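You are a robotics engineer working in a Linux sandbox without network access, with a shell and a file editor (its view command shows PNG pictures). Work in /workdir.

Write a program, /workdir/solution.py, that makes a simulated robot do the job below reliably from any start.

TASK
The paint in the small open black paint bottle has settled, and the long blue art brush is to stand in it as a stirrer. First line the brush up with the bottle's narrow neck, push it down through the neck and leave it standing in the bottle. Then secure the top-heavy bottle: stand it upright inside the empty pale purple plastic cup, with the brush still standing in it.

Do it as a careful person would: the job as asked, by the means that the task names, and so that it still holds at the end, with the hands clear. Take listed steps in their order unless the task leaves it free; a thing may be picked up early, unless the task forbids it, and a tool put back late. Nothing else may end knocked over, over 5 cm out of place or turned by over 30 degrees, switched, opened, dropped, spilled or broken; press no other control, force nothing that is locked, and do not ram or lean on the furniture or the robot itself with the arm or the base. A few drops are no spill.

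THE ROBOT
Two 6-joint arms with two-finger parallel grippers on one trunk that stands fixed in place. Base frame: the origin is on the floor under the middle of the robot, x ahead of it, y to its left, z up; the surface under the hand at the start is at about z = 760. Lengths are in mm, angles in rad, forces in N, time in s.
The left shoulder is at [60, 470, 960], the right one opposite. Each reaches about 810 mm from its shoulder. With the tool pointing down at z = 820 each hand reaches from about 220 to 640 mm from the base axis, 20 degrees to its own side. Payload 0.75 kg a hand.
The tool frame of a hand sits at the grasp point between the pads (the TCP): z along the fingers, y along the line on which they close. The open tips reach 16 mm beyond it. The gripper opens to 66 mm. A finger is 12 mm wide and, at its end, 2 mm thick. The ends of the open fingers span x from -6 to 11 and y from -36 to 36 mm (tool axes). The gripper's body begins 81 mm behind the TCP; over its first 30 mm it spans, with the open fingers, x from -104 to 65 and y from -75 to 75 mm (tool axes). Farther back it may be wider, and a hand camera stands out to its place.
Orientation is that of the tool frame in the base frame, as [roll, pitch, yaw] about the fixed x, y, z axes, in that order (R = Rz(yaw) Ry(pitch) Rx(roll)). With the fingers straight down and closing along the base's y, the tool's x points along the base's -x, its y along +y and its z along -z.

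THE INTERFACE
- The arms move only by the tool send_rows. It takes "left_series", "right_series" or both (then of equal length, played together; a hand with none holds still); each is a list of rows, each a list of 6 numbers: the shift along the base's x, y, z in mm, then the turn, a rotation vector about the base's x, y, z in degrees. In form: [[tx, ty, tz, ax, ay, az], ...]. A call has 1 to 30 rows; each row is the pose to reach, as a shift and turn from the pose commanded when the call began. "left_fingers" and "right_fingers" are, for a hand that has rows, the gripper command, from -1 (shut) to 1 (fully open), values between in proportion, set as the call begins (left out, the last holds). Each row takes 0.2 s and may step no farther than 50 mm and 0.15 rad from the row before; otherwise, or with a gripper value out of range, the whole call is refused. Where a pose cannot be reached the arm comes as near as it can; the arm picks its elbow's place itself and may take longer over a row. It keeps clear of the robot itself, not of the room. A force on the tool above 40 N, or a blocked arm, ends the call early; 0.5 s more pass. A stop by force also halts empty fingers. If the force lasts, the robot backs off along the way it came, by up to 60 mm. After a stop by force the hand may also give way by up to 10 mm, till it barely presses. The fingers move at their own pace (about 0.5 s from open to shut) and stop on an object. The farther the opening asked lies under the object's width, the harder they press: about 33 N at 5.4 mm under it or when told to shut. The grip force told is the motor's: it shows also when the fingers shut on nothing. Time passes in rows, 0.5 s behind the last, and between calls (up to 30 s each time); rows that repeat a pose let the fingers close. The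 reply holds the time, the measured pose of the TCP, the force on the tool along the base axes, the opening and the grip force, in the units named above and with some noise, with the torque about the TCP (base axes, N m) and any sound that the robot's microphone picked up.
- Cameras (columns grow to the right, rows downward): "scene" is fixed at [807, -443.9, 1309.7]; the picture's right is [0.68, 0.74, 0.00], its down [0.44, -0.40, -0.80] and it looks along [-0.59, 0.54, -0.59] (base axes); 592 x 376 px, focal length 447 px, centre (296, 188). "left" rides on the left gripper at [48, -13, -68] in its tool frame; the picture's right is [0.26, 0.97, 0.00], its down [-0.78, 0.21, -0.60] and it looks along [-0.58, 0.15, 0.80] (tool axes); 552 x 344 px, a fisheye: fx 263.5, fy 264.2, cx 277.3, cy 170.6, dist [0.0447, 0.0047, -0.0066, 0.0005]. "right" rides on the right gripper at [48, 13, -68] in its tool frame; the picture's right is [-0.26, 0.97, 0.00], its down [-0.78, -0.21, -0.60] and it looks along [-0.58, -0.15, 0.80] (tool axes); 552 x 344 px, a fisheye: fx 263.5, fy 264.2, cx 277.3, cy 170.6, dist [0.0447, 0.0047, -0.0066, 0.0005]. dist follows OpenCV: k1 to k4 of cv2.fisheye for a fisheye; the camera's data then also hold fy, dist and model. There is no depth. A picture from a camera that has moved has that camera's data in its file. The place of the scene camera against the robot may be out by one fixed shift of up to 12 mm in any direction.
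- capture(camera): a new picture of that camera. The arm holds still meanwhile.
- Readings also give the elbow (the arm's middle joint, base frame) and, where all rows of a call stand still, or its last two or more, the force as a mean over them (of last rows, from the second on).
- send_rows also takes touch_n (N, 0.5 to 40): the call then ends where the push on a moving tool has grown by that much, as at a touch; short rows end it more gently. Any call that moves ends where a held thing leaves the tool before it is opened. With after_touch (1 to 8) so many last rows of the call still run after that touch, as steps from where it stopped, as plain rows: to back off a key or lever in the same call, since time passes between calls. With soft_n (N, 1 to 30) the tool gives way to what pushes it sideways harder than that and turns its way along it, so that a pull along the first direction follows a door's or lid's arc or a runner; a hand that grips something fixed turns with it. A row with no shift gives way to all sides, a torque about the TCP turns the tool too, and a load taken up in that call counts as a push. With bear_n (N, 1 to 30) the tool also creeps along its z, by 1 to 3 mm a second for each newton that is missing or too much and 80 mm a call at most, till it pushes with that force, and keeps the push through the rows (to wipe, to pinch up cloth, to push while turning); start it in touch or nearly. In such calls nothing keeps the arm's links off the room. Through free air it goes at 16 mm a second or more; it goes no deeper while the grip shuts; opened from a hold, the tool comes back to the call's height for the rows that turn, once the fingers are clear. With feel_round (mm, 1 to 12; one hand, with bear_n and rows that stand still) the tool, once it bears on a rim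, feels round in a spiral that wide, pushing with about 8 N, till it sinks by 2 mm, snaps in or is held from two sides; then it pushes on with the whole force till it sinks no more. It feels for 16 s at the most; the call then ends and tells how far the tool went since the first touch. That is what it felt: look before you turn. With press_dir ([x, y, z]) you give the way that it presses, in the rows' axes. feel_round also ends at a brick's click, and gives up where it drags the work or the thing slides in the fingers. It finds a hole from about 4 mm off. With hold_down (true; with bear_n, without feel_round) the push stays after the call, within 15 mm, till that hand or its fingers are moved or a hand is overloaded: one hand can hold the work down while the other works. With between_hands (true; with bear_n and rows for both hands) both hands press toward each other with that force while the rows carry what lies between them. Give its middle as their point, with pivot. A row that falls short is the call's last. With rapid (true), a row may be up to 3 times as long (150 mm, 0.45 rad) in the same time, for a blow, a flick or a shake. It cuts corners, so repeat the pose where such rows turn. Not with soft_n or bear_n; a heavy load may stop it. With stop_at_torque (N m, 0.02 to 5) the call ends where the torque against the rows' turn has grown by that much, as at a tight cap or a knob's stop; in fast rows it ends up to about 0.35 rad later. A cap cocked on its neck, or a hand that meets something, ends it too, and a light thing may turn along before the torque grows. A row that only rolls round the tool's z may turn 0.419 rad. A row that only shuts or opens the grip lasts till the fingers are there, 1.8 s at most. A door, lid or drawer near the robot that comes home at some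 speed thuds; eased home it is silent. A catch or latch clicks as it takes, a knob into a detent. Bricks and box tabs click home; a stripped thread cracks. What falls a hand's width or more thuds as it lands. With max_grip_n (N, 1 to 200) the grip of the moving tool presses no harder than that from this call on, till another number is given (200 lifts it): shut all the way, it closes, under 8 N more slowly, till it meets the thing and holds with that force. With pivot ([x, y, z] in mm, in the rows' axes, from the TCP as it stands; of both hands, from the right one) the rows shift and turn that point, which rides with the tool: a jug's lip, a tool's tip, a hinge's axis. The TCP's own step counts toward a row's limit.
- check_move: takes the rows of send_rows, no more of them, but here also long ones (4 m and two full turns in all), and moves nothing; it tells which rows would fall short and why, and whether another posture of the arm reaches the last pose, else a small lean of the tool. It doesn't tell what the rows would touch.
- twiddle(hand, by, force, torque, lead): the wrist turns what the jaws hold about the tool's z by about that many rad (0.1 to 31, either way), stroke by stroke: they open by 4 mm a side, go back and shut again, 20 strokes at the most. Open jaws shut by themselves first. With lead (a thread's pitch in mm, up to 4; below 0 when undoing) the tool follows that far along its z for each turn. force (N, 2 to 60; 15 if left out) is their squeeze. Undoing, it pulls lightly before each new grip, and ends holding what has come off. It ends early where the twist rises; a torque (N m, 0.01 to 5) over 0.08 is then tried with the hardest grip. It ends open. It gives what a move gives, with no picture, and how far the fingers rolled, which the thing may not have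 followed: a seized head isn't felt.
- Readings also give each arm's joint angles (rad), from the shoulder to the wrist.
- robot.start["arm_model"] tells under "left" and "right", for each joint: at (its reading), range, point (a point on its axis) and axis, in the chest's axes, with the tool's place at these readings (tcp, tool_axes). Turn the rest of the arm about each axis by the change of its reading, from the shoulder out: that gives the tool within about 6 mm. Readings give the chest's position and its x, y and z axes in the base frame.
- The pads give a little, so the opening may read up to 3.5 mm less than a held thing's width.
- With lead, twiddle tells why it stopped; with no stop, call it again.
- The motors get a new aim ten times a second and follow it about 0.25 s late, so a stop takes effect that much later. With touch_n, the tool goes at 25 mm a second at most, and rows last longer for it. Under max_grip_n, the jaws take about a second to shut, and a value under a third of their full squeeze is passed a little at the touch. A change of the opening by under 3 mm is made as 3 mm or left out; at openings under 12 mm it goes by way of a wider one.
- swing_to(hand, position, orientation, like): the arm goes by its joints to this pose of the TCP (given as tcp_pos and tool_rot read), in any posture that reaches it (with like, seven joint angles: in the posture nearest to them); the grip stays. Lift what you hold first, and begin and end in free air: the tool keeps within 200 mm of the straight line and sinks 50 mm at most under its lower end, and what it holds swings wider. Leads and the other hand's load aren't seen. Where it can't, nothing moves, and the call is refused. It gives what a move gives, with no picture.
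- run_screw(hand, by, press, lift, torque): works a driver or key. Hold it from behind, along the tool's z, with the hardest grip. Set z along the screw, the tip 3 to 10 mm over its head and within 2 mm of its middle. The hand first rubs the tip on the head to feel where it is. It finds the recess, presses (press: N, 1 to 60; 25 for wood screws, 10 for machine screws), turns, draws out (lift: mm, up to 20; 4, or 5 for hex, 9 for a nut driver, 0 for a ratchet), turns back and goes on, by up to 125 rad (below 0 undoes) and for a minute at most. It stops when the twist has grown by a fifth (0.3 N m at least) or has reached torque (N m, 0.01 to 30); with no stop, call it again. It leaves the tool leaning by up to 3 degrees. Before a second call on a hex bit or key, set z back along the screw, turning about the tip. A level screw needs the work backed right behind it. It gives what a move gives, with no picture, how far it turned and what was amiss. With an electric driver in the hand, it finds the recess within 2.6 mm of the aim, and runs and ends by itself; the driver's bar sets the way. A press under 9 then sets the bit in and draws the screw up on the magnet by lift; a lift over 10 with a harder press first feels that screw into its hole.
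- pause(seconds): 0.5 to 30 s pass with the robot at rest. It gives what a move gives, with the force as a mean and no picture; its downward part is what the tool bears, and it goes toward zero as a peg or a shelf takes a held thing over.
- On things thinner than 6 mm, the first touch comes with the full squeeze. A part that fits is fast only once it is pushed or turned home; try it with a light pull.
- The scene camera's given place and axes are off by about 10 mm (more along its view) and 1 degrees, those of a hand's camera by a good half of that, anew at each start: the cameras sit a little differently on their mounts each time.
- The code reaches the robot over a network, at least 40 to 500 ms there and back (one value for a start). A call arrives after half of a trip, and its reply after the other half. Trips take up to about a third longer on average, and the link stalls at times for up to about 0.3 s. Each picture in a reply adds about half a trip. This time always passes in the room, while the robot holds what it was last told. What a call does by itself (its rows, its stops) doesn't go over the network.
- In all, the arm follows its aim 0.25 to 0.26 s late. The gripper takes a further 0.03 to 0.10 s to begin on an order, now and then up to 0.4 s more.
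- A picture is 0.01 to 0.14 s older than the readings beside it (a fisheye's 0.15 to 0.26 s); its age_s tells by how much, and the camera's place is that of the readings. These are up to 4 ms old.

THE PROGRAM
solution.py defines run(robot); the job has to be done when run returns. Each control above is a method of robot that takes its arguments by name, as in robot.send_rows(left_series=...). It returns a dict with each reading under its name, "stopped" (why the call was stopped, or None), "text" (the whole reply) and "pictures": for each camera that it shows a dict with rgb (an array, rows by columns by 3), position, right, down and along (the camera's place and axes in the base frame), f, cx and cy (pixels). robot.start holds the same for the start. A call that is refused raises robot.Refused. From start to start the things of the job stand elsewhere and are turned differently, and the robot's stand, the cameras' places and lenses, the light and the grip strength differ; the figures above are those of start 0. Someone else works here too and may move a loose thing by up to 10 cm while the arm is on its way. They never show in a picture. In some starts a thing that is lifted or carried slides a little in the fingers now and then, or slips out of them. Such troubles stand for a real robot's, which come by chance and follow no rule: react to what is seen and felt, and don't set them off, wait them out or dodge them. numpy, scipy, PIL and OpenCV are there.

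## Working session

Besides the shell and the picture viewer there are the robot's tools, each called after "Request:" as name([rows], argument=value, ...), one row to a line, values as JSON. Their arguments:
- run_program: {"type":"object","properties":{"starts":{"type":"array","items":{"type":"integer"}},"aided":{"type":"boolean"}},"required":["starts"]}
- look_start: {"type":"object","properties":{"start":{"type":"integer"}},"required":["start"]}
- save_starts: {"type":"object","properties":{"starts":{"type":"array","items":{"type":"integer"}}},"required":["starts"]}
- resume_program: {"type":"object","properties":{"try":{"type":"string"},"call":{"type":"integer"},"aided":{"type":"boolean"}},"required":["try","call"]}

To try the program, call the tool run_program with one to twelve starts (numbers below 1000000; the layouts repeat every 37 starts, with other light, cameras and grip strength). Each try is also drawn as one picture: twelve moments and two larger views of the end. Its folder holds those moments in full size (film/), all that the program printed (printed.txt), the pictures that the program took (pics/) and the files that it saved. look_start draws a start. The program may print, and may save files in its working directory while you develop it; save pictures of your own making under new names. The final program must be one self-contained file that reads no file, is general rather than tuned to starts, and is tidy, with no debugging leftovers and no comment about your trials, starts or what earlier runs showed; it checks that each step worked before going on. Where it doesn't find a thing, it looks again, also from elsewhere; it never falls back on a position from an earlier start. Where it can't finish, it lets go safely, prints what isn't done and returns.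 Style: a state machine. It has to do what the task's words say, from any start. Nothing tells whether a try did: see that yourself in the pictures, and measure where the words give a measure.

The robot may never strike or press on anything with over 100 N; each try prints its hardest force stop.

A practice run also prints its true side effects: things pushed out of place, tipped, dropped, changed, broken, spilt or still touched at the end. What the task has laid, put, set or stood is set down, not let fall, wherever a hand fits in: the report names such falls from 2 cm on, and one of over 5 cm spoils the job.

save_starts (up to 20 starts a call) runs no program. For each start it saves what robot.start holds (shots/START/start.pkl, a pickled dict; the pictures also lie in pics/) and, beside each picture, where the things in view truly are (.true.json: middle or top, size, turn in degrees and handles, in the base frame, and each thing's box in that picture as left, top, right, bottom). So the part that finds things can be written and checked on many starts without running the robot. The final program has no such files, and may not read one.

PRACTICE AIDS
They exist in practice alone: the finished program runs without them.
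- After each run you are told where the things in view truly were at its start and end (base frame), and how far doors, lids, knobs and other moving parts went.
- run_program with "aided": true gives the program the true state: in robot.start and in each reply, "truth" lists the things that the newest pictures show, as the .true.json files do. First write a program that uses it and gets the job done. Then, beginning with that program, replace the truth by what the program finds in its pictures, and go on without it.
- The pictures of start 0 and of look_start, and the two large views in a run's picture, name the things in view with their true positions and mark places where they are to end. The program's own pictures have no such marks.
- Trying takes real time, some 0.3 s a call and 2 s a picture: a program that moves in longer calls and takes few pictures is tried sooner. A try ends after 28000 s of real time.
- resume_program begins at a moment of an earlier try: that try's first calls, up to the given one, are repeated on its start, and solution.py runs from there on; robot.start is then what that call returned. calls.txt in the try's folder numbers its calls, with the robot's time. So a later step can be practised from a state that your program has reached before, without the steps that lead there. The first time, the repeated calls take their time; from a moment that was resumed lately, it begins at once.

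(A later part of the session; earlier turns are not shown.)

Request:
run_program(starts=[5], aided=true)

```text
start 5: the program ran to its end; ended at 47 s after 44 calls; force stops 0; side effects: brush is still touched; picture: runs/012_start5/film.png
truly, at the start (base frame, mm): art brush middle [499.0, -158.0, 765.0], turned -97.0 degrees; paint black top [451.0, 55.0, 764.0], turned -95.0 degrees; black paint bottle middle [451.0, 55.0, 808.0], turned -95.0 degrees; lilac cup top [387.0, -43.0, 764.0], turned -75.0 degrees; plastic cup middle [387.0, -43.0, 797.0], turned -75.0 degrees; punch lever middle [643.0, -220.0, 826.0], turned to -0.0 degrees (shut 0.0, open 24.0); marker pen middle [392.0, 388.0, 827.0], turned 90.0 degrees; marker pen middle [377.0, 402.0, 827.0], turned 90.0 degrees; black lacing cord middle [610.0, -55.0, 761.0]; lever punch middle [652.0, -220.0, 782.0], turned 90.0 degrees; pen pot middle [400.0, 410.0, 809.0], turned 90.0 degrees; awl middle [668.0, -92.0, 767.0], turned -93.0 degrees; lid middle [570.0, 190.0, 768.0], turned 90.0 degrees; cork piercing mat middle [645.0, -385.0, 764.0], turned 90.0 degrees
truly, at the end (base frame, mm): art brush middle [388.0, 6.0, 1188.0], turned -154.0 degrees; paint black top [451.0, 55.0, 764.0], turned -95.0 degrees; black paint bottle middle [451.0, 55.0, 808.0], turned -95.0 degrees; lilac cup top [387.0, -43.0, 764.0], turned -75.0 degrees; marker pen cap middle [377.0, 402.0, 877.0], turned 90.0 degrees; marker pen cap middle [392.0, 388.0, 877.0], turned 90.0 degrees; marker pen middle [377.0, 402.0, 827.0], turned 90.0 degrees; marker pen middle [392.0, 388.0, 827.0], turned 90.0 degrees; pen pot middle [400.0, 410.0, 809.0], turned 90.0 degrees; slop tub middle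 [420.0, 550.0, 817.0], turned 90.0 degrees; ball of twine middle [530.0, 400.0, 795.0], turned 90.0 degrees; plastic cup middle [387.0, -43.0, 797.0], turned -75.0 degrees; lid middle [650.0, 520.0, 852.0], turned 90.0 degrees
truly, parts that move: punch lever turns from 0 (shut) to 24 (open) degrees: -0 at the start, -0 to -0 on the way, -0 at the end; punch pin slides from 0 (shut) to 6 (open) mm: -0 at the start, -0 to -0 on the way, -0 at the end
the right arm tries another way: it found no way there; nothing moved
the right arm tries another way: it found no way there; nothing moved
the right arm tries another way: it found no way there; nothing moved
line_up: the right arm finds no free way
not done
```

```bash
cd /workdir && ls && wc -l src/*.py dev/*.py && cat mk
```

```text
__pycache__
dev
mk
pics
runs
shots
solution.py
src
start0
    91 src/a_head.py
   131 src/b_view.py
   107 src/c_shapes.py
   239 src/c_x_search.py
    66 src/d_fingers.py
   114 src/e_kinematics.py
    47 src/f_room.py
   125 src/g_arm.py
    94 src/h_eyes.py
   183 src/i_plans.py
   301 src/j_job.py
    40 dev/base.py
    27 dev/cam.py
    15 dev/crops.py
    77 dev/debug.py
    25 dev/e1.py
    19 dev/e2.py
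    24 dev/e3.py
    24 dev/e4.py
    20 dev/e5.py
    22 dev/e6.py
    26 dev/exp_common.py
    10 dev/grid.py
    30 dev/lib.py
    15 dev/mont.py
    11 dev/summ.py
    15 dev/summ2.py
     6 dev/t1.py
    14 dev/t10.py
    24 dev/t11.py
    23 dev/t12.py
    16 dev/t13.py
     8 dev/t14.py
    21 dev/t15.py
    25 dev/t16.py
    17 dev/t2.py
    10 dev/t3.py
    36 dev/t4.py
    19 dev/t5.py
    12 dev/t6.py
    56 dev/t7.py
    28 dev/t8.py
    17 dev/t9.py
  2230 total
#!/bin/bash
cd /workdir
if [ "$1" = d ]; then cat src/*.py dev/debug.py > solution.py; else cat src/*.py > solution.py; fi
python -m py_compile solution.py && wc -l solution.py
```

```bash
cd /workdir && cat runs/012_start5/debug.txt | head -100; cat runs/012_start5/printed.txt | head -50
```

```text
== survey call None t 0.0
  [2] swing l [ 17 -37 178   0 173  17] at [ 299.1  430.4 1113.9] err [-0.9  0.4  3.9] 
  [3] set_fingers r 66.0 -> 66.0 
  [5] swing r [ 91  35 105   0 174  91] at [ 340.7 -110.3 1071.5] err [ 0.7 -0.3  1.5] 
  [8] swing r [ 39   3 151   0 161  39] at [ 400.3 -329.2 1073.3] err [0.3 0.8 3.3] 
  [9] calibrate [-1.  -0.4  1.3] 
  [11] swing r [ 17 -37 178   0 173  17] at [ 299.4 -430.4 1113.7] err [-0.6 -0.4  3.7] 
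  [12] set_fingers l 66.0 -> 66.0 
  [14] swing l [ 91  35 105   0 174  91] at [ 341.4  110.4 1070.9] err [1.4 0.4 0.9] 
  [17] swing l [ 39   3 151   0 161  39] at [ 400.6  329.9 1072.9] err [ 0.6 -0.1  2.9] 
  [18] calibrate [ 1.8  0.  -1.2] 
  [20] swing l [ 17 -37 178   0 173  17] at [ 299.1  430.4 1113.8] err [-0.9  0.4  3.8] 
   [('bottle', [450.0, 61.0], 0.85), ('cup', [388.0, -38.0], 0.64), ('brush', [489.0, -258.0], 0.75)]
== pick_brush call 21 t 20.1
  [21] brush_pick (np.float64(89.54535721479385), 'right', (140.0, np.float64(0.0), 1.0)) 
  [23] swing r [ 72  66  80  19 170 -86] at [433.2 -98.4 999. ] err [ 0.8 -0.6  0.1] 
  [25] swing r [ 67  89  81   0 145 -79] at [ 503.8 -115.1  864.3] err [-0.7  1.  -1.7] 
  M0 [26] brush [ 494.3 -269.4  764.7] sup 1.00 hand err [0.  0.3 6.1] [-0.  -0.  -0.1]
  [27] move r to [ 502.6 -126.9  814.9] err [ 0.2 -0.1  0.3] 
  [29] set_fingers r 40.0 -> 39.9 
  M1 [30] brush [ 494.8 -266.6  764.7] sup 1.00 hand err [-0.  -0.1  6.4] [ 0.5 -0.  -0. ]
  [31] move r to [ 502.9 -123.8  784.6] err [ 0.3 -0.2 -0.9] 
  M2 [33] brush [ 495.8 -269.1  764.7] sup 0.97 hand err [-0.   0.1  4.6] [-0.2  0.  -0. ]
  [34] move r to [ 503.5 -126.3  775.4] err [0.7 1.9 2.1] 
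  [35] move r to [ 503.5 -126.3  771.9] err [0.8 2.  5.6] 
  [37] set_fingers r 0.0 -> 5.6 
  [38] move r to [ 504.4 -124.1  907.7] err [ 1.3  0.2 -1.9] 
== line_up call 39 t 43.0
  [41] swing r [ 94   5 158  95   8 -94] at [ 388.2   -3.1 1224.4] err [-0.5 -0.7  3.5] 
!! Setback the right arm finds no free way
== recover call 41 t 46.7
the right arm tries another way: it found no way there; nothing moved
the right arm tries another way: it found no way there; nothing moved
the right arm tries another way: it found no way there; nothing moved
line_up: the right arm finds no free way
not done
```

```bash
cd /workdir && cat src/a_head.py src/b_view.py src/c_shapes.py
```

```text
"""Stand the blue brush in the open paint bottle, then stand the bottle in the purple cup.

One hand works while the other carries its camera round the work.  The arm readings are
too coarse for the narrow neck, so every close step is steered by the outlines of the
brush, the bottle and the cup, fitted to the pictures.  Lengths are in mm, angles in rad.
"""
import copy
import itertools

import cv2
import numpy as np
from scipy.ndimage import distance_transform_edt, map_coordinates
from scipy.sparse.csgraph import dijkstra
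from scipy.spatial.transform import Rotation

TABLE = 760.0
UP = np.array([0.0, 0.0, 1.0])
HANDS = ('right', 'left')
OTHER = {'right': 'left', 'left': 'right'}
SIDE = {'right': 1.0, 'left': -1.0}


# ---------------------------------------------------------------- geometry

def norm(v):
    return np.linalg.norm(v, axis=-1)


def unit(v):
    v = np.asarray(v, float)
    return v / np.maximum(norm(v), 1e-12)[..., None]


def flat(v):
    return np.asarray(v, float) * [1.0, 1.0, 0.0]


def heading(angle):
    return np.stack([np.cos(angle), np.sin(angle), 0.0 * np.asarray(angle)], -1)


def bearing(v):
    return np.arctan2(v[..., 1], v[..., 0])


def wrap(angle):
    return (angle + np.pi) % (2 * np.pi) - np.pi


def turn(vector):
    return cv2.Rodrigues(np.asarray(vector, float))[0]


def turn_vector(matrix):
    return Rotation.from_matrix(matrix).as_rotvec()


def turn_between(a, b):
    """The shortest turn that takes direction a to direction b, as a rotation vector."""
    cross = np.cross(a, b)
    return unit(cross) * np.arctan2(norm(cross), a @ b)


def smooth_step(x, low, high):
    return np.clip((x - low) / (high - low), 0.0, 1.0)


class Pose:
    """A rigid frame: its place and its axes (as columns)."""

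    def __init__(self, place=(0.0, 0.0, 0.0), axes=None):
        self.place = np.array(place, float)
        self.axes = np.eye(3) if axes is None else np.array(axes, float)

    def __matmul__(self, other):
        return Pose(self.apply(other.place), self.axes @ other.axes)

    def apply(self, points):
        return np.asarray(points, float) @ self.axes.T + self.place

    def inverse(self):
        return Pose(-self.place @ self.axes, self.axes.T)

    def shifted(self, shift):
        return Pose(self.place + shift, self.axes)

    def turned(self, vector, about):
        matrix = turn(vector)
        return Pose(about + matrix @ (self.place - about), matrix @ self.axes)


# ---------------------------------------------------------------- pictures

WOOD = np.array([165.0, 102.0, 57.0], np.float32)


class View:
    """A picture, balanced on the colour of the table, with its camera.

    `pose` is the best estimate of the camera and `given` is what the readings say.
    `slack` tells how far the latter may be out, in mm and rad about the point `pivot`.
    `drift` takes a held thing from where it is now to where it was when the picture was taken.
    """

    def __init__(self, picture, wood=None):
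        rgb = np.asarray(picture['rgb'], np.float32)
        self.height, self.width = rgb.shape[:2]
        u, _, vt = np.linalg.svd(np.column_stack([picture['right'], picture['down'], picture['along']]))
        self.given = Pose(picture['position'], u @ vt)
        self.pose = self.given
        self.pivot = self.given.place
        self.slack = (8.0, 0.015)
        self.drift = Pose()
        self.focal = np.array([picture['f'], picture.get('fy', picture['f'])], float)
        self.centre = np.array([picture['cx'], picture['cy']], float)
        self.fisheye = np.array(picture['dist'], float) if picture.get('model') == 'fisheye' else None
        soft = cv2.GaussianBlur(rgb, (0, 0), 0.7)
        self.wood = self._table_colour(soft, wood)
        self.colour = soft * (WOOD / self.wood)
        self.maps = self._colour_maps()
        self.tool = self.valid = None
        self.mask()

    def mask(self, covered=None):
        """Leave out the picture's border, and the pixels marked as covered."""
        self.valid = np.zeros((self.height, self.width), np.float32)
        self.valid[2:-2, 2:-2] = 1.0
        if self.fisheye is not None:
            rows, columns = np.indices(self.valid.shape)
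            self.valid[np.hypot(columns - self.centre[0], rows - self.centre[1]) > 1.09 * self.focal[0]] = 0.0
        if covered is not None:
            self.valid[covered] = 0.0

    @staticmethod
    def _table_colour(rgb, earlier):
        red, green, blue = (rgb[::3, ::3, k] + 1.0 for k in range(3))
        wooden = ((red > 70) & (red < 250) & (red > 2.1 * blue) & (red < 4.5 * blue)
                  & (red > 1.3 * green) & (red < 2.0 * green))
        if wooden.mean() < 0.03:
            return WOOD if earlier is None else earlier
        return np.array([np.median(c[wooden]) for c in (red, green, blue)], np.float32)

    def _colour_maps(self):
        """How well each pixel fits each kind of surface, from 0 to 1."""
        red, green, blue = (np.log((self.colour[..., k] + 4.0) / (WOOD[k] + 4.0)) for k in range(3))
        cool = blue - red
        purple = 0.55 * red + 0.45 * blue - green
        dark = 1.0 - smooth_step(self.colour[..., 0], 44.0, 81.0)
        lit = smooth_step(self.colour[..., 1], 20.0, 34.0)
        pale = smooth_step(cool, 0.22, 0.45) * lit
        deep = smooth_step(cool, 1.1, 1.4)
        maps = {'dark': dark,
                'blue': np.maximum(deep, smooth_step(cool, 0.5, 1.2) * smooth_step(purple, 0.02, 0.07)) * lit,
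                'tinted': np.maximum(deep, smooth_step(cool, 0.1, 0.4) * smooth_step(purple, 0.03, 0.09)) * lit,
                'lilac': (smooth_step(purple, 0.03, 0.06) * smooth_step(cool, 0.05, 0.2)
                          * (1.0 - smooth_step(cool, 1.0, 1.2)) * smooth_step(self.colour[..., 1], 12.0, 24.0)),
                'labelled': np.maximum(dark, pale)}
        maps['foreign'] = np.maximum(dark, smooth_step(np.maximum(np.abs(cool), np.abs(red - green)), 0.16, 0.26))
        return {name: image.astype(np.float32) for name, image in maps.items()}

    def project(self, points):
        local = (np.asarray(points, float) - self.pose.place) @ self.pose.axes
        if self.fisheye is None:
            return local[..., :2] / np.maximum(local[..., 2:], 1e-3) * self.focal + self.centre
        off_axis = np.maximum(np.hypot(local[..., 0], local[..., 1]), 1e-9)
        angle = np.arctan2(off_axis, local[..., 2])
        square, k = np.minimum(angle, 1.6) ** 2, self.fisheye
        radius = angle * (1 + square * (k[0] + square * (k[1] + square * (k[2] + square * k[3]))))
        return local[..., :2] * (radius / off_axis)[..., None] * self.focal + self.centre

    @staticmethod
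    def sample(image, pixels):
        shape = pixels.shape[:-1]
        grid = np.clip(pixels, -9, 9999).astype(np.float32).reshape(-1, 2)
        count = len(grid)
        grid = np.vstack([grid, np.zeros((1024 - count % 1024, 2), np.float32)]).reshape(-1, 1024, 2)
        values = cv2.remap(image, grid, None, cv2.INTER_LINEAR)
        return values.reshape((-1,) + image.shape[2:])[:count].reshape(shape + image.shape[2:])

    def sees(self, points):
        return self.sample(self.valid, self.project(points)) > 0.99

    def edges(self, points, normals, kind, reach):
        """Seek the rim of a surface of this kind near points of its expected outline.

        Gives how far outward the rim lies (pixels), how clear it is (0 to 1), and the
        pixels per mm at each point.
        """
        pixels = self.project(points)
        tangents = np.cross(normals, unit(points - self.pose.place))
        along = unit(self.project(points + 0.2 * tangents) - pixels)
        across = along[:, ::-1] * [1.0, -1.0]
        gain = np.sum((self.project(points + 0.2 * normals) - pixels) * across, 1) / 0.2
        across *= np.sign(gain)[:, None]
        steps = np.arange(-2 * reach - 6, 2 * reach + 7) / 2.0
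        grid = (pixels[:, None, None] + steps[None, :, None, None] * across[:, None, None]
                + np.array([-1.2, 0.0, 1.2])[None, None, :, None] * along[:, None, None])
        colour = self.sample(self.colour, grid).mean(2)
        inside = self.sample(self.maps[kind], grid).mean(2) if kind else None
        count = len(steps) - 10

        def window(values, lag):
            return values[:, 5 + lag:5 + lag + count]

        change = window(colour, 2) - window(colour, -2)
        size = norm(change)
        if kind:
            gate = np.maximum(window(inside, -2), window(inside, -4)) - 0.8 * window(inside, 5)
        else:
            gate = smooth_step(change[..., 0], 0.0, 6.0) * (1.0 - smooth_step(window(colour, -4)[..., 0], 90, 140))
        places = steps[5:-5]
        peak = np.zeros(size.shape, bool)
        peak[:, 1:-1] = (size[:, 1:-1] >= size[:, :-2]) & (size[:, 1:-1] > size[:, 2:])
        strength = np.sqrt(size * 30.0) * np.clip(gate, 0.0, 1.0) * peak * (size > 7.0)
        best = np.clip(np.argmax(strength * np.exp(-0.4 * (places / reach) ** 2), 1), 1, count - 2)
        rows = np.arange(len(best))
        before, at, after = (size[rows, best + k] for k in (-1, 0, 1))
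        offset = places[best] + 0.25 * np.clip((after - before) / np.maximum(2 * at - before - after, 1e-6), -1, 1)
        seen = self.sample(self.valid, pixels + offset[:, None] * across) > 0.99
        return offset, smooth_step(strength[rows, best], 4.0, 20.0) * seen, np.abs(gain)


# ---------------------------------------------------------------- round things and their outlines

class Shape:
    """A solid of revolution, given as (height, radius) pairs, and how it looks.

    `kind` names the colour map of its rim; `bands` are (low, high, colour map) zones.
    """

    def __init__(self, name, profile, kind, bands):
        self.name, self.kind, self.bands = name, kind, bands
        self.heights, self.radii = np.array(profile, float).T
        self.low, self.high, self.widest = self.heights[0], self.heights[-1], self.radii.max()

    def radius(self, height):
        return np.interp(height, self.heights, self.radii, left=-9.0, right=-9.0)


BOTTLE = Shape('bottle', [(0, 15.5), (2, 17.2), (69, 17.2), (73, 16.3), (76, 14.3), (79, 11.3), (82, 8.5),
                          (96, 8.5)], 'labelled', [(70, 94, 'dark'), (6, 62, 'labelled')])
CUP = Shape('cup', [(0, 22.3), (2, 23.5), (70, 29.4), (71, 30.6), (73, 30.6)], 'lilac',
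            [(38, 71, 'lilac'), (8, 34, 'lilac')])
BRUSH = Shape('brush', [(60, 3.8), (75, 4.4), (90, 4.6), (110, 4.3), (175, 2.9), (224, 1.7)], 'blue',
              [(64, 135, 'blue'), (140, 215, 'blue')])
CUP_FLOOR = 4.0
BRUSH_LYING = 4.7


class Thing:
    """A shape at a place.  The origin is the middle of the foot, or the tip of the bristles."""

    def __init__(self, shape, origin, axis, standing=True):
        self.shape, self.standing = shape, standing
        self.origin, self.axis = np.array(origin, float), unit(axis)
        self.support = self.taper = 0.0

    def at(self, height):
        return self.origin + np.multiply.outer(height, self.axis)

    @property
    def middle(self):
        return self.at((self.shape.low + self.shape.high) / 2)

    def moved(self, pose, standing=None):
        return Thing(self.shape, pose.apply(self.origin), pose.axes @ self.axis,
                     self.standing if standing is None else standing)

    def copy(self, standing=None):
        return self.moved(Pose(), standing)

    def reversed(self):
        return Thing(self.shape, 2 * self.middle - self.origin, -self.axis, self.standing)

    def on_table(self):
        if self.shape is BRUSH:
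            return Thing(BRUSH, flat(self.origin) + (TABLE + BRUSH_LYING) * UP, flat(self.axis))
        return Thing(self.shape, flat(self.origin) + TABLE * UP, UP)

    def depth(self, points):
        """How far the points lie inside the thing (below 0: outside)."""
        height = (points - self.origin) @ self.axis
        return self.shape.radius(height) - norm(points - self.at(height))

    def hides(self, points, eye):
        """Whether the thing stands between each point and the eye."""
        rays = points - eye
        reach = (self.shape.high - self.shape.low) / 2 + self.shape.widest
        ranges = norm(self.middle - eye) + np.arange(-reach, reach, 3.0)
        inside = self.depth(eye + unit(rays)[:, None] * ranges[:, None]) > -1.0
        return (inside & (ranges < norm(rays)[:, None])).any(1)

    def outline(self, eye, gap):
        """Points about `gap` apart on the outline as seen from the eye, and their outward normals."""
        heights = np.r_[self.shape.low, self.shape.heights, self.shape.high]
        radii = np.r_[0.0, self.shape.radii, 0.0]
        rise = (eye - self.origin) @ self.axis
        toward = eye - self.at(rise)
        distance = max(norm(toward), 1e-3)
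        toward = unit(toward)
        aside = np.cross(self.axis, toward)
        faces = unit(np.column_stack([np.diff(heights), -np.diff(radii)]))
        cosine = (radii[:-1] + faces[:, 1] * (heights[:-1] - rise) / np.maximum(faces[:, 0], 1e-9)) / distance
        limb = np.arccos(np.clip(cosine, -1.0, 1.0))
        marks = []
        for k, face in enumerate(faces):
            step_h, step_r = heights[k + 1] - heights[k], radii[k + 1] - radii[k]
            if abs(cosine[k]) < 1.0:
                count = int(round(np.hypot(step_h, step_r) / gap))
                marks += [(heights[k] + step_h * t, radii[k] + step_r * t, limb[k], *face)
                          for t in (np.arange(count) + 0.5) / max(count, 1)]
            if k + 1 < len(faces):
                count = int(round(abs(limb[k + 1] - limb[k]) * radii[k + 1] / gap))
                for t in (np.arange(count) + 0.5) / max(count, 1):
                    angle = limb[k] + (limb[k + 1] - limb[k]) * t
                    normal = unit([rise - heights[k + 1], radii[k + 1] - distance * np.cos(angle)])
                    marks.append((heights[k + 1], radii[k + 1], angle,
                                  *normal * np.sign(normal @ (face + faces[k + 1]))))
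        if not marks:
            return np.zeros((0, 3)), np.zeros((0, 3))
        height, radius, angle, outward, upward = np.vstack([marks, np.array(marks) * [1, 1, -1, 1, 1]]).T
        spokes = np.cos(angle)[:, None] * toward + np.sin(angle)[:, None] * aside
        points = self.at(height) + radius[:, None] * spokes
        normals = outward[:, None] * spokes + (upward * (np.abs(upward) > 0.1))[:, None] * self.axis
        ray = unit(points - eye)[:, None] * np.arange(-100.0, 101.0, 2.5)[:, None]
        outer = self.depth((points + 0.3 * normals)[:, None] + ray).max(1) < 0.0
        return points[outer], normals[outer]
```

```bash
cd /workdir && cat src/c_x_search.py src/d_fingers.py
```

```text
# ---------------------------------------------------------------- finding things in pictures

def likeness(view, shape, origins, axes, hidden=None):
    """How much the picture looks like the shape at each of many places, from 0 to 1.

    Only heights outside the range `hidden` are looked at.
    """
    axes = np.broadcast_to(axes, origins.shape)
    sight = origins + axes * (shape.low + shape.high) / 2 - view.pose.place
    aside = unit(np.cross(axes, sight))[:, None]
    margin = (3.0 + 2.5 * norm(sight) / view.focal[0])[:, None, None]
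    score = np.ones(len(origins))
    for low, high, kind in shape.bands:
        heights = np.linspace(low, high, 9)
        if hidden:
            heights = heights[(heights < hidden[0]) | (heights > hidden[1])]
        if len(heights) < 3:
            continue
        spine = origins[:, None] + heights[:, None] * axes[:, None]
        radius = shape.radius(heights)[None, :, None]
        shares = (0.0,) if shape is BRUSH else (-0.6, 0.0, 0.6)
        inner = view.project(np.concatenate([spine + aside * radius * k for k in shares], 1))
        seen = view.sample(view.valid, inner)
        score *= np.sum(view.sample(view.maps[kind], inner) * seen, 1) / np.maximum(seen.sum(1), 0.6 * seen.shape[1])
        for side in (-1.0, 1.0):
            beside = view.project(spine + aside * (radius + margin) * side)
            seen = view.sample(view.valid, beside)
            score *= 1.0 - 0.75 * np.mean(view.sample(view.maps[kind], beside) * seen + 0.4 * (1.0 - seen), 1)
    return np.sqrt(score)


def best_places(shape, origins, axes, scores, count, standing):
    """The best few of the places scored, each well apart from the better ones."""
    axes = np.broadcast_to(axes, origins.shape)
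    middles = origins + axes * (shape.low + shape.high) / 2
    found, scores = [], scores.copy()
    while len(found) < count and scores.max() > 0.2:
        k = np.argmax(scores)
        found.append(Thing(shape, origins[k], axes[k], standing))
        scores[norm(middles - middles[k]) < 0.45 * (shape.high - shape.low)] = 0.0
    return found


def search_table(view, shape):
    """Likely places of a shape that rests on the table within the arms' reach."""
    step = 3.0 if shape is BRUSH else 5.0
    x, y = np.meshgrid(np.arange(200.0, 700.0, step), np.arange(-450.0, 450.0, step))
    places = np.column_stack([x.ravel(), y.ravel(), np.full(x.size, TABLE)])
    if shape is BRUSH:
        places += BRUSH_LYING * UP
        hint = view.sample(view.maps['blue'] * view.valid, view.project(places))
        places = places[np.argsort(-hint)[:min(600, np.sum(hint > 0.35))]]
        axes = np.tile(heading(np.radians(np.arange(0.0, 180.0, 2.0))), (len(places), 1))
        origins = np.repeat(places, 90, 0) - axes * (shape.low + shape.high) / 2
    else:
        low, high, kind = shape.bands[0]
        hint = view.sample(view.maps[kind] * view.valid, view.project(places + UP * (low + high) / 2))
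        origins, axes = places[hint > 0.3], UP
    if not len(origins):
        return []
    return best_places(shape, origins, axes, likeness(view, shape, origins, axes), 3, True)


def search_near(view, guess, spread, tilt, hidden=None):
    """The likeliest places within `spread` mm and `tilt` rad of a guess, across the view."""
    middle = guess.middle
    sight = unit(middle - view.pose.place)
    aside = unit(np.cross(guess.axis, sight))
    slender = guess.shape is BRUSH
    steps = np.arange(-spread, spread + 0.1, 1.5 if slender else 2.5)
    shifts = np.array([a * aside + b * np.cross(sight, aside) for a in steps for b in ([0.0] if slender else steps)])
    tilts = np.array([turn(sight * a) @ guess.axis for a in np.linspace(-tilt, tilt, 21 if slender else 3)])
    axes = np.tile(tilts, (len(shifts), 1))
    shifts = np.repeat(shifts, len(tilts), 0)
    origins = middle + shifts - axes * norm(middle - guess.origin)
    scores = likeness(view, guess.shape, origins, axes, hidden) * (1.0 - 0.15 * (norm(shifts) / spread) ** 2)
    return best_places(guess.shape, origins, axes, scores, 2, guess.standing)


def slide_along(view, brush, reach, hidden=None):
    """Shift the brush along its line to where the picture shows the handle.

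    Gives how clearly the handle is thicker at the bristles' end (below 0: at the other end).
    """
    shifts = np.arange(-reach, reach + 0.1, 0.5)
    heights = np.arange(BRUSH.low - reach, BRUSH.high + reach + 0.1, 0.5)
    spine = brush.at(heights)
    sight = spine - view.pose.place
    half = 6.0 + 2.5 * norm(sight) / view.focal[0]
    aside = unit(np.cross(brush.axis, sight)) * half[:, None]
    pixels = view.project(spine[:, None] + aside[:, None] * np.linspace(-1.0, 1.0, 17)[:, None])
    tinted = view.sample(view.maps['tinted'], pixels)
    shown, ground = tinted[:, 7:10].max(1), tinted[:, [0, -1]].min(1)
    dark = view.sample(view.maps['dark'], pixels[:, 8])
    trust = view.sample(view.valid, pixels[:, 8]) * (1.0 - dark * (1.0 - shown)) * (1.0 - ground)
    if hidden:
        trust[(heights > hidden[0]) & (heights < hidden[1])] = 0.0
    length = len(heights) - len(shifts) + 1
    score = np.convolve(trust * (2.0 * shown - 1.0), np.ones(length), 'valid') - 0.1 * np.abs(shifts)
    best = np.argmax(score)
    brush.origin = brush.at(shifts[best])
    handle = slice(best, best + length)
    weight = (trust * shown)[handle] + 1e-6
    width = (view.sample(view.maps['blue'], pixels).mean(1) * half)[handle]
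    along = heights[handle] - np.average(heights[handle], weights=weight)
    return -np.mean(weight * along * width) / 25.0


def sighting(view, thing, hidden=None, may_turn=False, screens=()):
    """Fit a thing that was roughly found to one picture.  Gives it in the camera's frame, with its `support`."""
    pose, given = view.pose, view.given
    view.given, thing, taper = pose, thing.copy(), 0.0
    if thing.shape is BRUSH:
        taper = slide_along(view, thing, 90.0 if may_turn else 45.0, hidden)
        if may_turn and taper < 0.0:
            thing, taper = thing.reversed(), -taper
    fit([view], [thing], screens=screens)
    if thing.shape is BRUSH:
        slide_along(view, thing, 15.0, hidden)
    seen = thing.moved(view.pose.inverse())
    seen.support = thing.support * likeness(view, thing.shape, thing.origin[None], thing.axis, hidden)[0]
    seen.taper = taper
    view.pose, view.given = pose, given
    return seen


# ---------------------------------------------------------------- fitting things and cameras to pictures

def robust_solution(rows, targets, weights, prior_rows, prior_targets, scale):
    """Least squares that pays less and less heed to rows that miss by more than `scale`."""
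    solution = np.zeros(rows.shape[1])
    for spread in (3.0, 2.0, 1.0, 1.0):
        heed = weights / (1.0 + ((rows @ solution - targets) / (scale * spread)) ** 2)
        normal = rows.T @ (rows * heed[:, None]) + prior_rows.T @ prior_rows
        solution = np.linalg.solve(normal + 1e-6 * np.eye(len(normal)),
                                   rows.T @ (heed * targets) + prior_rows.T @ prior_targets)
    return solution


def outline_marks(view, thing, screens, reach):
    """Points of a thing's outline, their normals, and the offset, weight and scale of the edges near them."""
    eye = view.pose.place
    points, normals = thing.outline(eye, max(1.5, 3.0 * norm(thing.middle - eye) / view.focal[0]))
    shown = view.sees(points)
    for other in screens:
        if other.shape is not thing.shape:
            shown &= ~other.hides(points, eye)
    points, normals = points[shown], normals[shown]
    edges = view.edges(points, normals, thing.shape.kind, reach) if len(points) else (np.zeros(0),) * 3
    return (points, normals, *edges), max(len(points), 0.6 * len(shown), 10)


def sighting_marks(view, thing, seen):
    """Marks that draw both ends of a thing onto the lines of sight on which they were seen."""
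    ends = np.array([thing.shape.low, thing.shape.high] * 2, float)
    points, aims = thing.at(ends), view.pose.apply(seen.at(ends))
    sight = aims - view.pose.place
    normals = unit(np.cross(view.pose.axes @ seen.axis, sight))
    normals[2:] = np.cross(unit(sight[2:]), normals[2:])
    gain = view.focal[0] / norm(sight)
    return points, normals, np.sum((aims - points) * normals, 1) * gain, np.array([2.0, 2.0, 0.5, 0.5]), gain


def fit(views, things, sightings=None, screens=()):
    """Move the things and the cameras until the outlines match the pictures.

    `sightings` maps (view number, thing number) to the thing as found in that picture alone;
    without it every thing must already lie within a few pixels of its place in every picture.
    Each thing's `support` becomes the least share of its outline that lies on a clear edge.
    """
    first = [thing.copy() for thing in things]
    pairs = list(sightings or itertools.product(range(len(views)), range(len(things))))
    size = 6 * (len(views) + len(things)) + len(pairs)
    bloom, counts = np.zeros(len(pairs)), np.ones(len(pairs))
    for reach in (0, 0, 0, 4, 3, 2, 2) if sightings else (6, 4, 3, 2, 2):
        rows, targets, weights, owners = [], [], [], []
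        for number, (v, t) in enumerate(pairs):
            view = views[v]
            thing = things[t] if things[t].standing else things[t].moved(view.drift)
            if reach:
                marks, counts[number] = outline_marks(view, thing, [*things, *screens], reach)
            else:
                marks = sighting_marks(view, thing, sightings[v, t])
            points, normals, offset, weight, gain = marks
            block = np.zeros((len(points), size))
            column = 6 * (len(views) + t)
            block[:, 6 * v:6 * v + 6] = -np.hstack([normals, np.cross(points - view.pose.place, normals)])
            block[:, column:column + 6] = np.hstack([normals, np.cross(points - thing.middle, normals)])
            block *= gain[:, None]
            block[:, size - len(pairs) + number] = reach > 0
            rows.append(block)
            targets.append(offset - bloom[number])
            weights.append(weight)
            owners.append(np.full(len(points), number))
        rows, targets, weights, owners = np.vstack(rows), *map(np.concatenate, (targets, weights, owners))
        step = robust_solution(rows, targets, weights, *fit_priors(views, things, first, bloom),
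                               max(0.7, reach / 4.0) if reach else 10.0)
        for v, view in enumerate(views):
            view.pose = view.pose.turned(step[6 * v + 3:6 * v + 6], view.pose.place).shifted(step[6 * v:6 * v + 3])
        for t, thing in enumerate(things):
            change = step[6 * (len(views) + t):][:6]
            moved = thing.moved(Pose().turned(change[3:], thing.middle).shifted(change[:3]))
            thing.origin, thing.axis = moved.origin, moved.axis
        bloom += step[size - len(pairs):]
    agrees = (np.abs(rows @ step - targets) < 1.2) & (weights > 0.25)
    for t, thing in enumerate(things):
        thing.support = min((np.sum(agrees[owners == number]) / counts[number]
                             for number, pair in enumerate(pairs) if pair[1] == t), default=0.0)


def fit_priors(views, things, first, bloom):
    """Rows that hold the cameras near their readings and the things near where they began."""
    size = 6 * (len(views) + len(things)) + len(bloom)
    rows, targets = np.zeros((size, size)), np.zeros(size)
    eye = np.eye(3)
    for v, view in enumerate(views):
        shift, twist = slice(6 * v, 6 * v + 3), slice(6 * v + 3, 6 * v + 6)
        error = view.pose @ view.given.inverse()
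        pivot = error.apply(view.pivot)
        rows[shift, shift] = eye / view.slack[0]
        rows[shift, twist] = np.cross(pivot - view.pose.place, eye) / view.slack[0]
        targets[shift] = (view.pivot - pivot) / view.slack[0]
        rows[twist, twist] = eye / view.slack[1]
        targets[twist] = -turn_vector(error.axes) / view.slack[1]
    for t, (thing, start) in enumerate(zip(things, first), len(views)):
        shift, twist = slice(6 * t, 6 * t + 3), slice(6 * t + 3, 6 * t + 6)
        place_slack, axis_slack = np.full(3, 60.0), np.full(3, 0.2)
        if thing.standing:
            start, place_slack[2] = start.on_table(), 0.1
            axis_slack = np.array([0.3, 0.3, 0.002]) if thing.shape is BRUSH else np.full(3, 0.001)
        rows[shift, shift] = eye / place_slack
        targets[shift] = (start.middle - thing.middle) / place_slack
        rows[twist, twist] = np.cross(thing.axis, eye) / axis_slack[:, None] + 5.0 * np.outer(thing.axis, thing.axis)
        targets[twist] = (start.axis - thing.axis) / axis_slack
    index = np.arange(size - len(bloom), size)
    rows[index, index], targets[index] = 1.0 / 0.2, -bloom / 0.2
    return rows, targets


# ---------------------------------------------------------------- the fingers in the hand's own picture

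PAD_X, TIP_Z = 3.0, 16.0


def finger_outline(opening, eye):
    """Points on the rims of both fingers near their tips (tool frame), and their outward normals."""
    points, normals = [], []
    for side in (1.0, -1.0):
        outer, near, far, outer_end, far_end = (
            np.array([x, side * (opening / 2 + y), z]) for x, y, z in
            ((8.65, 0.95, 16), (8.0, 0, 16), (-1.5, 0, 16), (15.5, 17.55, -20), (-15.85, 3.83, -25)))
        for a, b, shares, outward in ((outer, outer_end, np.linspace(0.06, 1, 16), (1, side / 2, 1)),
                                      (near, far, np.linspace(0.15, 0.85, 5), (0, -side, 1)),
                                      (far, far_end, np.linspace(0.06, 1, 16), (-1, -side, 0))):
            line = a + shares[:, None] * (b - a)
            normal = unit(np.cross(b - a, line - eye))
            points.append(line)
            normals.append(normal * np.sign(normal @ outward)[:, None])
    return np.vstack(points), np.vstack(normals)


def finger_cover(view, tool, opening):
    """The part of a hand's picture that its own fingers cover."""
    corners = np.array([(8, 0, 16), (-1.5, 0, 16), (9, 1, 16), (-29, 7, -62), (19, 25, -35), (25, 26, -44),
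                        (24, 4, -44), (22, 34, -62), (-15, 30, -66), (22, 6, -66)], float)
    shares = np.linspace(0.0, 1.0, 5)[:, None]
    solid = np.vstack([a + shares * (b - a) for a, b in itertools.combinations(corners, 2)])
    covered = np.zeros(view.valid.shape, np.uint8)
    for side in (1.0, -1.0):
        pixels = view.project(tool.apply((solid + [0.0, opening / 2, 0.0]) * [1.0, side, 1.0]))
        cv2.fillConvexPoly(covered, cv2.convexHull(np.round(pixels).astype(np.int32)), 1)
    return cv2.dilate(covered, np.ones((5, 5), np.uint8)) > 0


def fit_mount(shots, nominal):
    """Where a hand's camera sits in the tool frame, from (view, opening) pairs that show its fingers.

    Gives that pose and the share of the fingers' outline that agrees with it.
    """
    shifts = np.array(list(itertools.product(np.arange(-16.0, 16.1, 2.0), repeat=3)))
    score = -0.002 * norm(shifts)
    for view, opening in shots:
        view.pose = nominal
        points, normals = finger_outline(opening, nominal.place)
        light = np.log(view.colour[..., 0] + 10.0)
        outside, inside = (view.sample(light, view.project(points + k * normals - shifts[:, None])) for k in (1.5, -1.5))
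        score = score + np.clip(outside - inside, -0.7, 0.7).mean(1) / len(shots)
    mount = nominal.shifted(shifts[np.argmax(score)])
    slack = np.repeat([5.0, 0.007], 3)
    for reach in (6, 4, 3, 2, 2):
        rows, targets, weights = [], [], []
        for view, opening in shots:
            view.pose = mount
            points, normals = finger_outline(opening, mount.place)
            offset, clearness, gain = view.edges(points, normals, None, reach)
            rows.append(-np.hstack([normals, np.cross(points - mount.place, normals)]) * gain[:, None])
            targets.append(offset)
            weights.append(4.0 * clearness)
        rows, targets, weights = np.vstack(rows), np.concatenate(targets), np.concatenate(weights)
        drift = np.r_[mount.place - nominal.place, turn_vector(mount.axes @ nominal.axes.T)]
        step = robust_solution(rows, targets, weights, np.diag(1.0 / slack), -drift / slack, max(0.7, reach / 4.0))
        mount = mount.turned(step[3:], mount.place).shifted(step[:3])
    return mount, np.mean((np.abs(rows @ step - targets) < 1.0) & (weights > 1.0))
```

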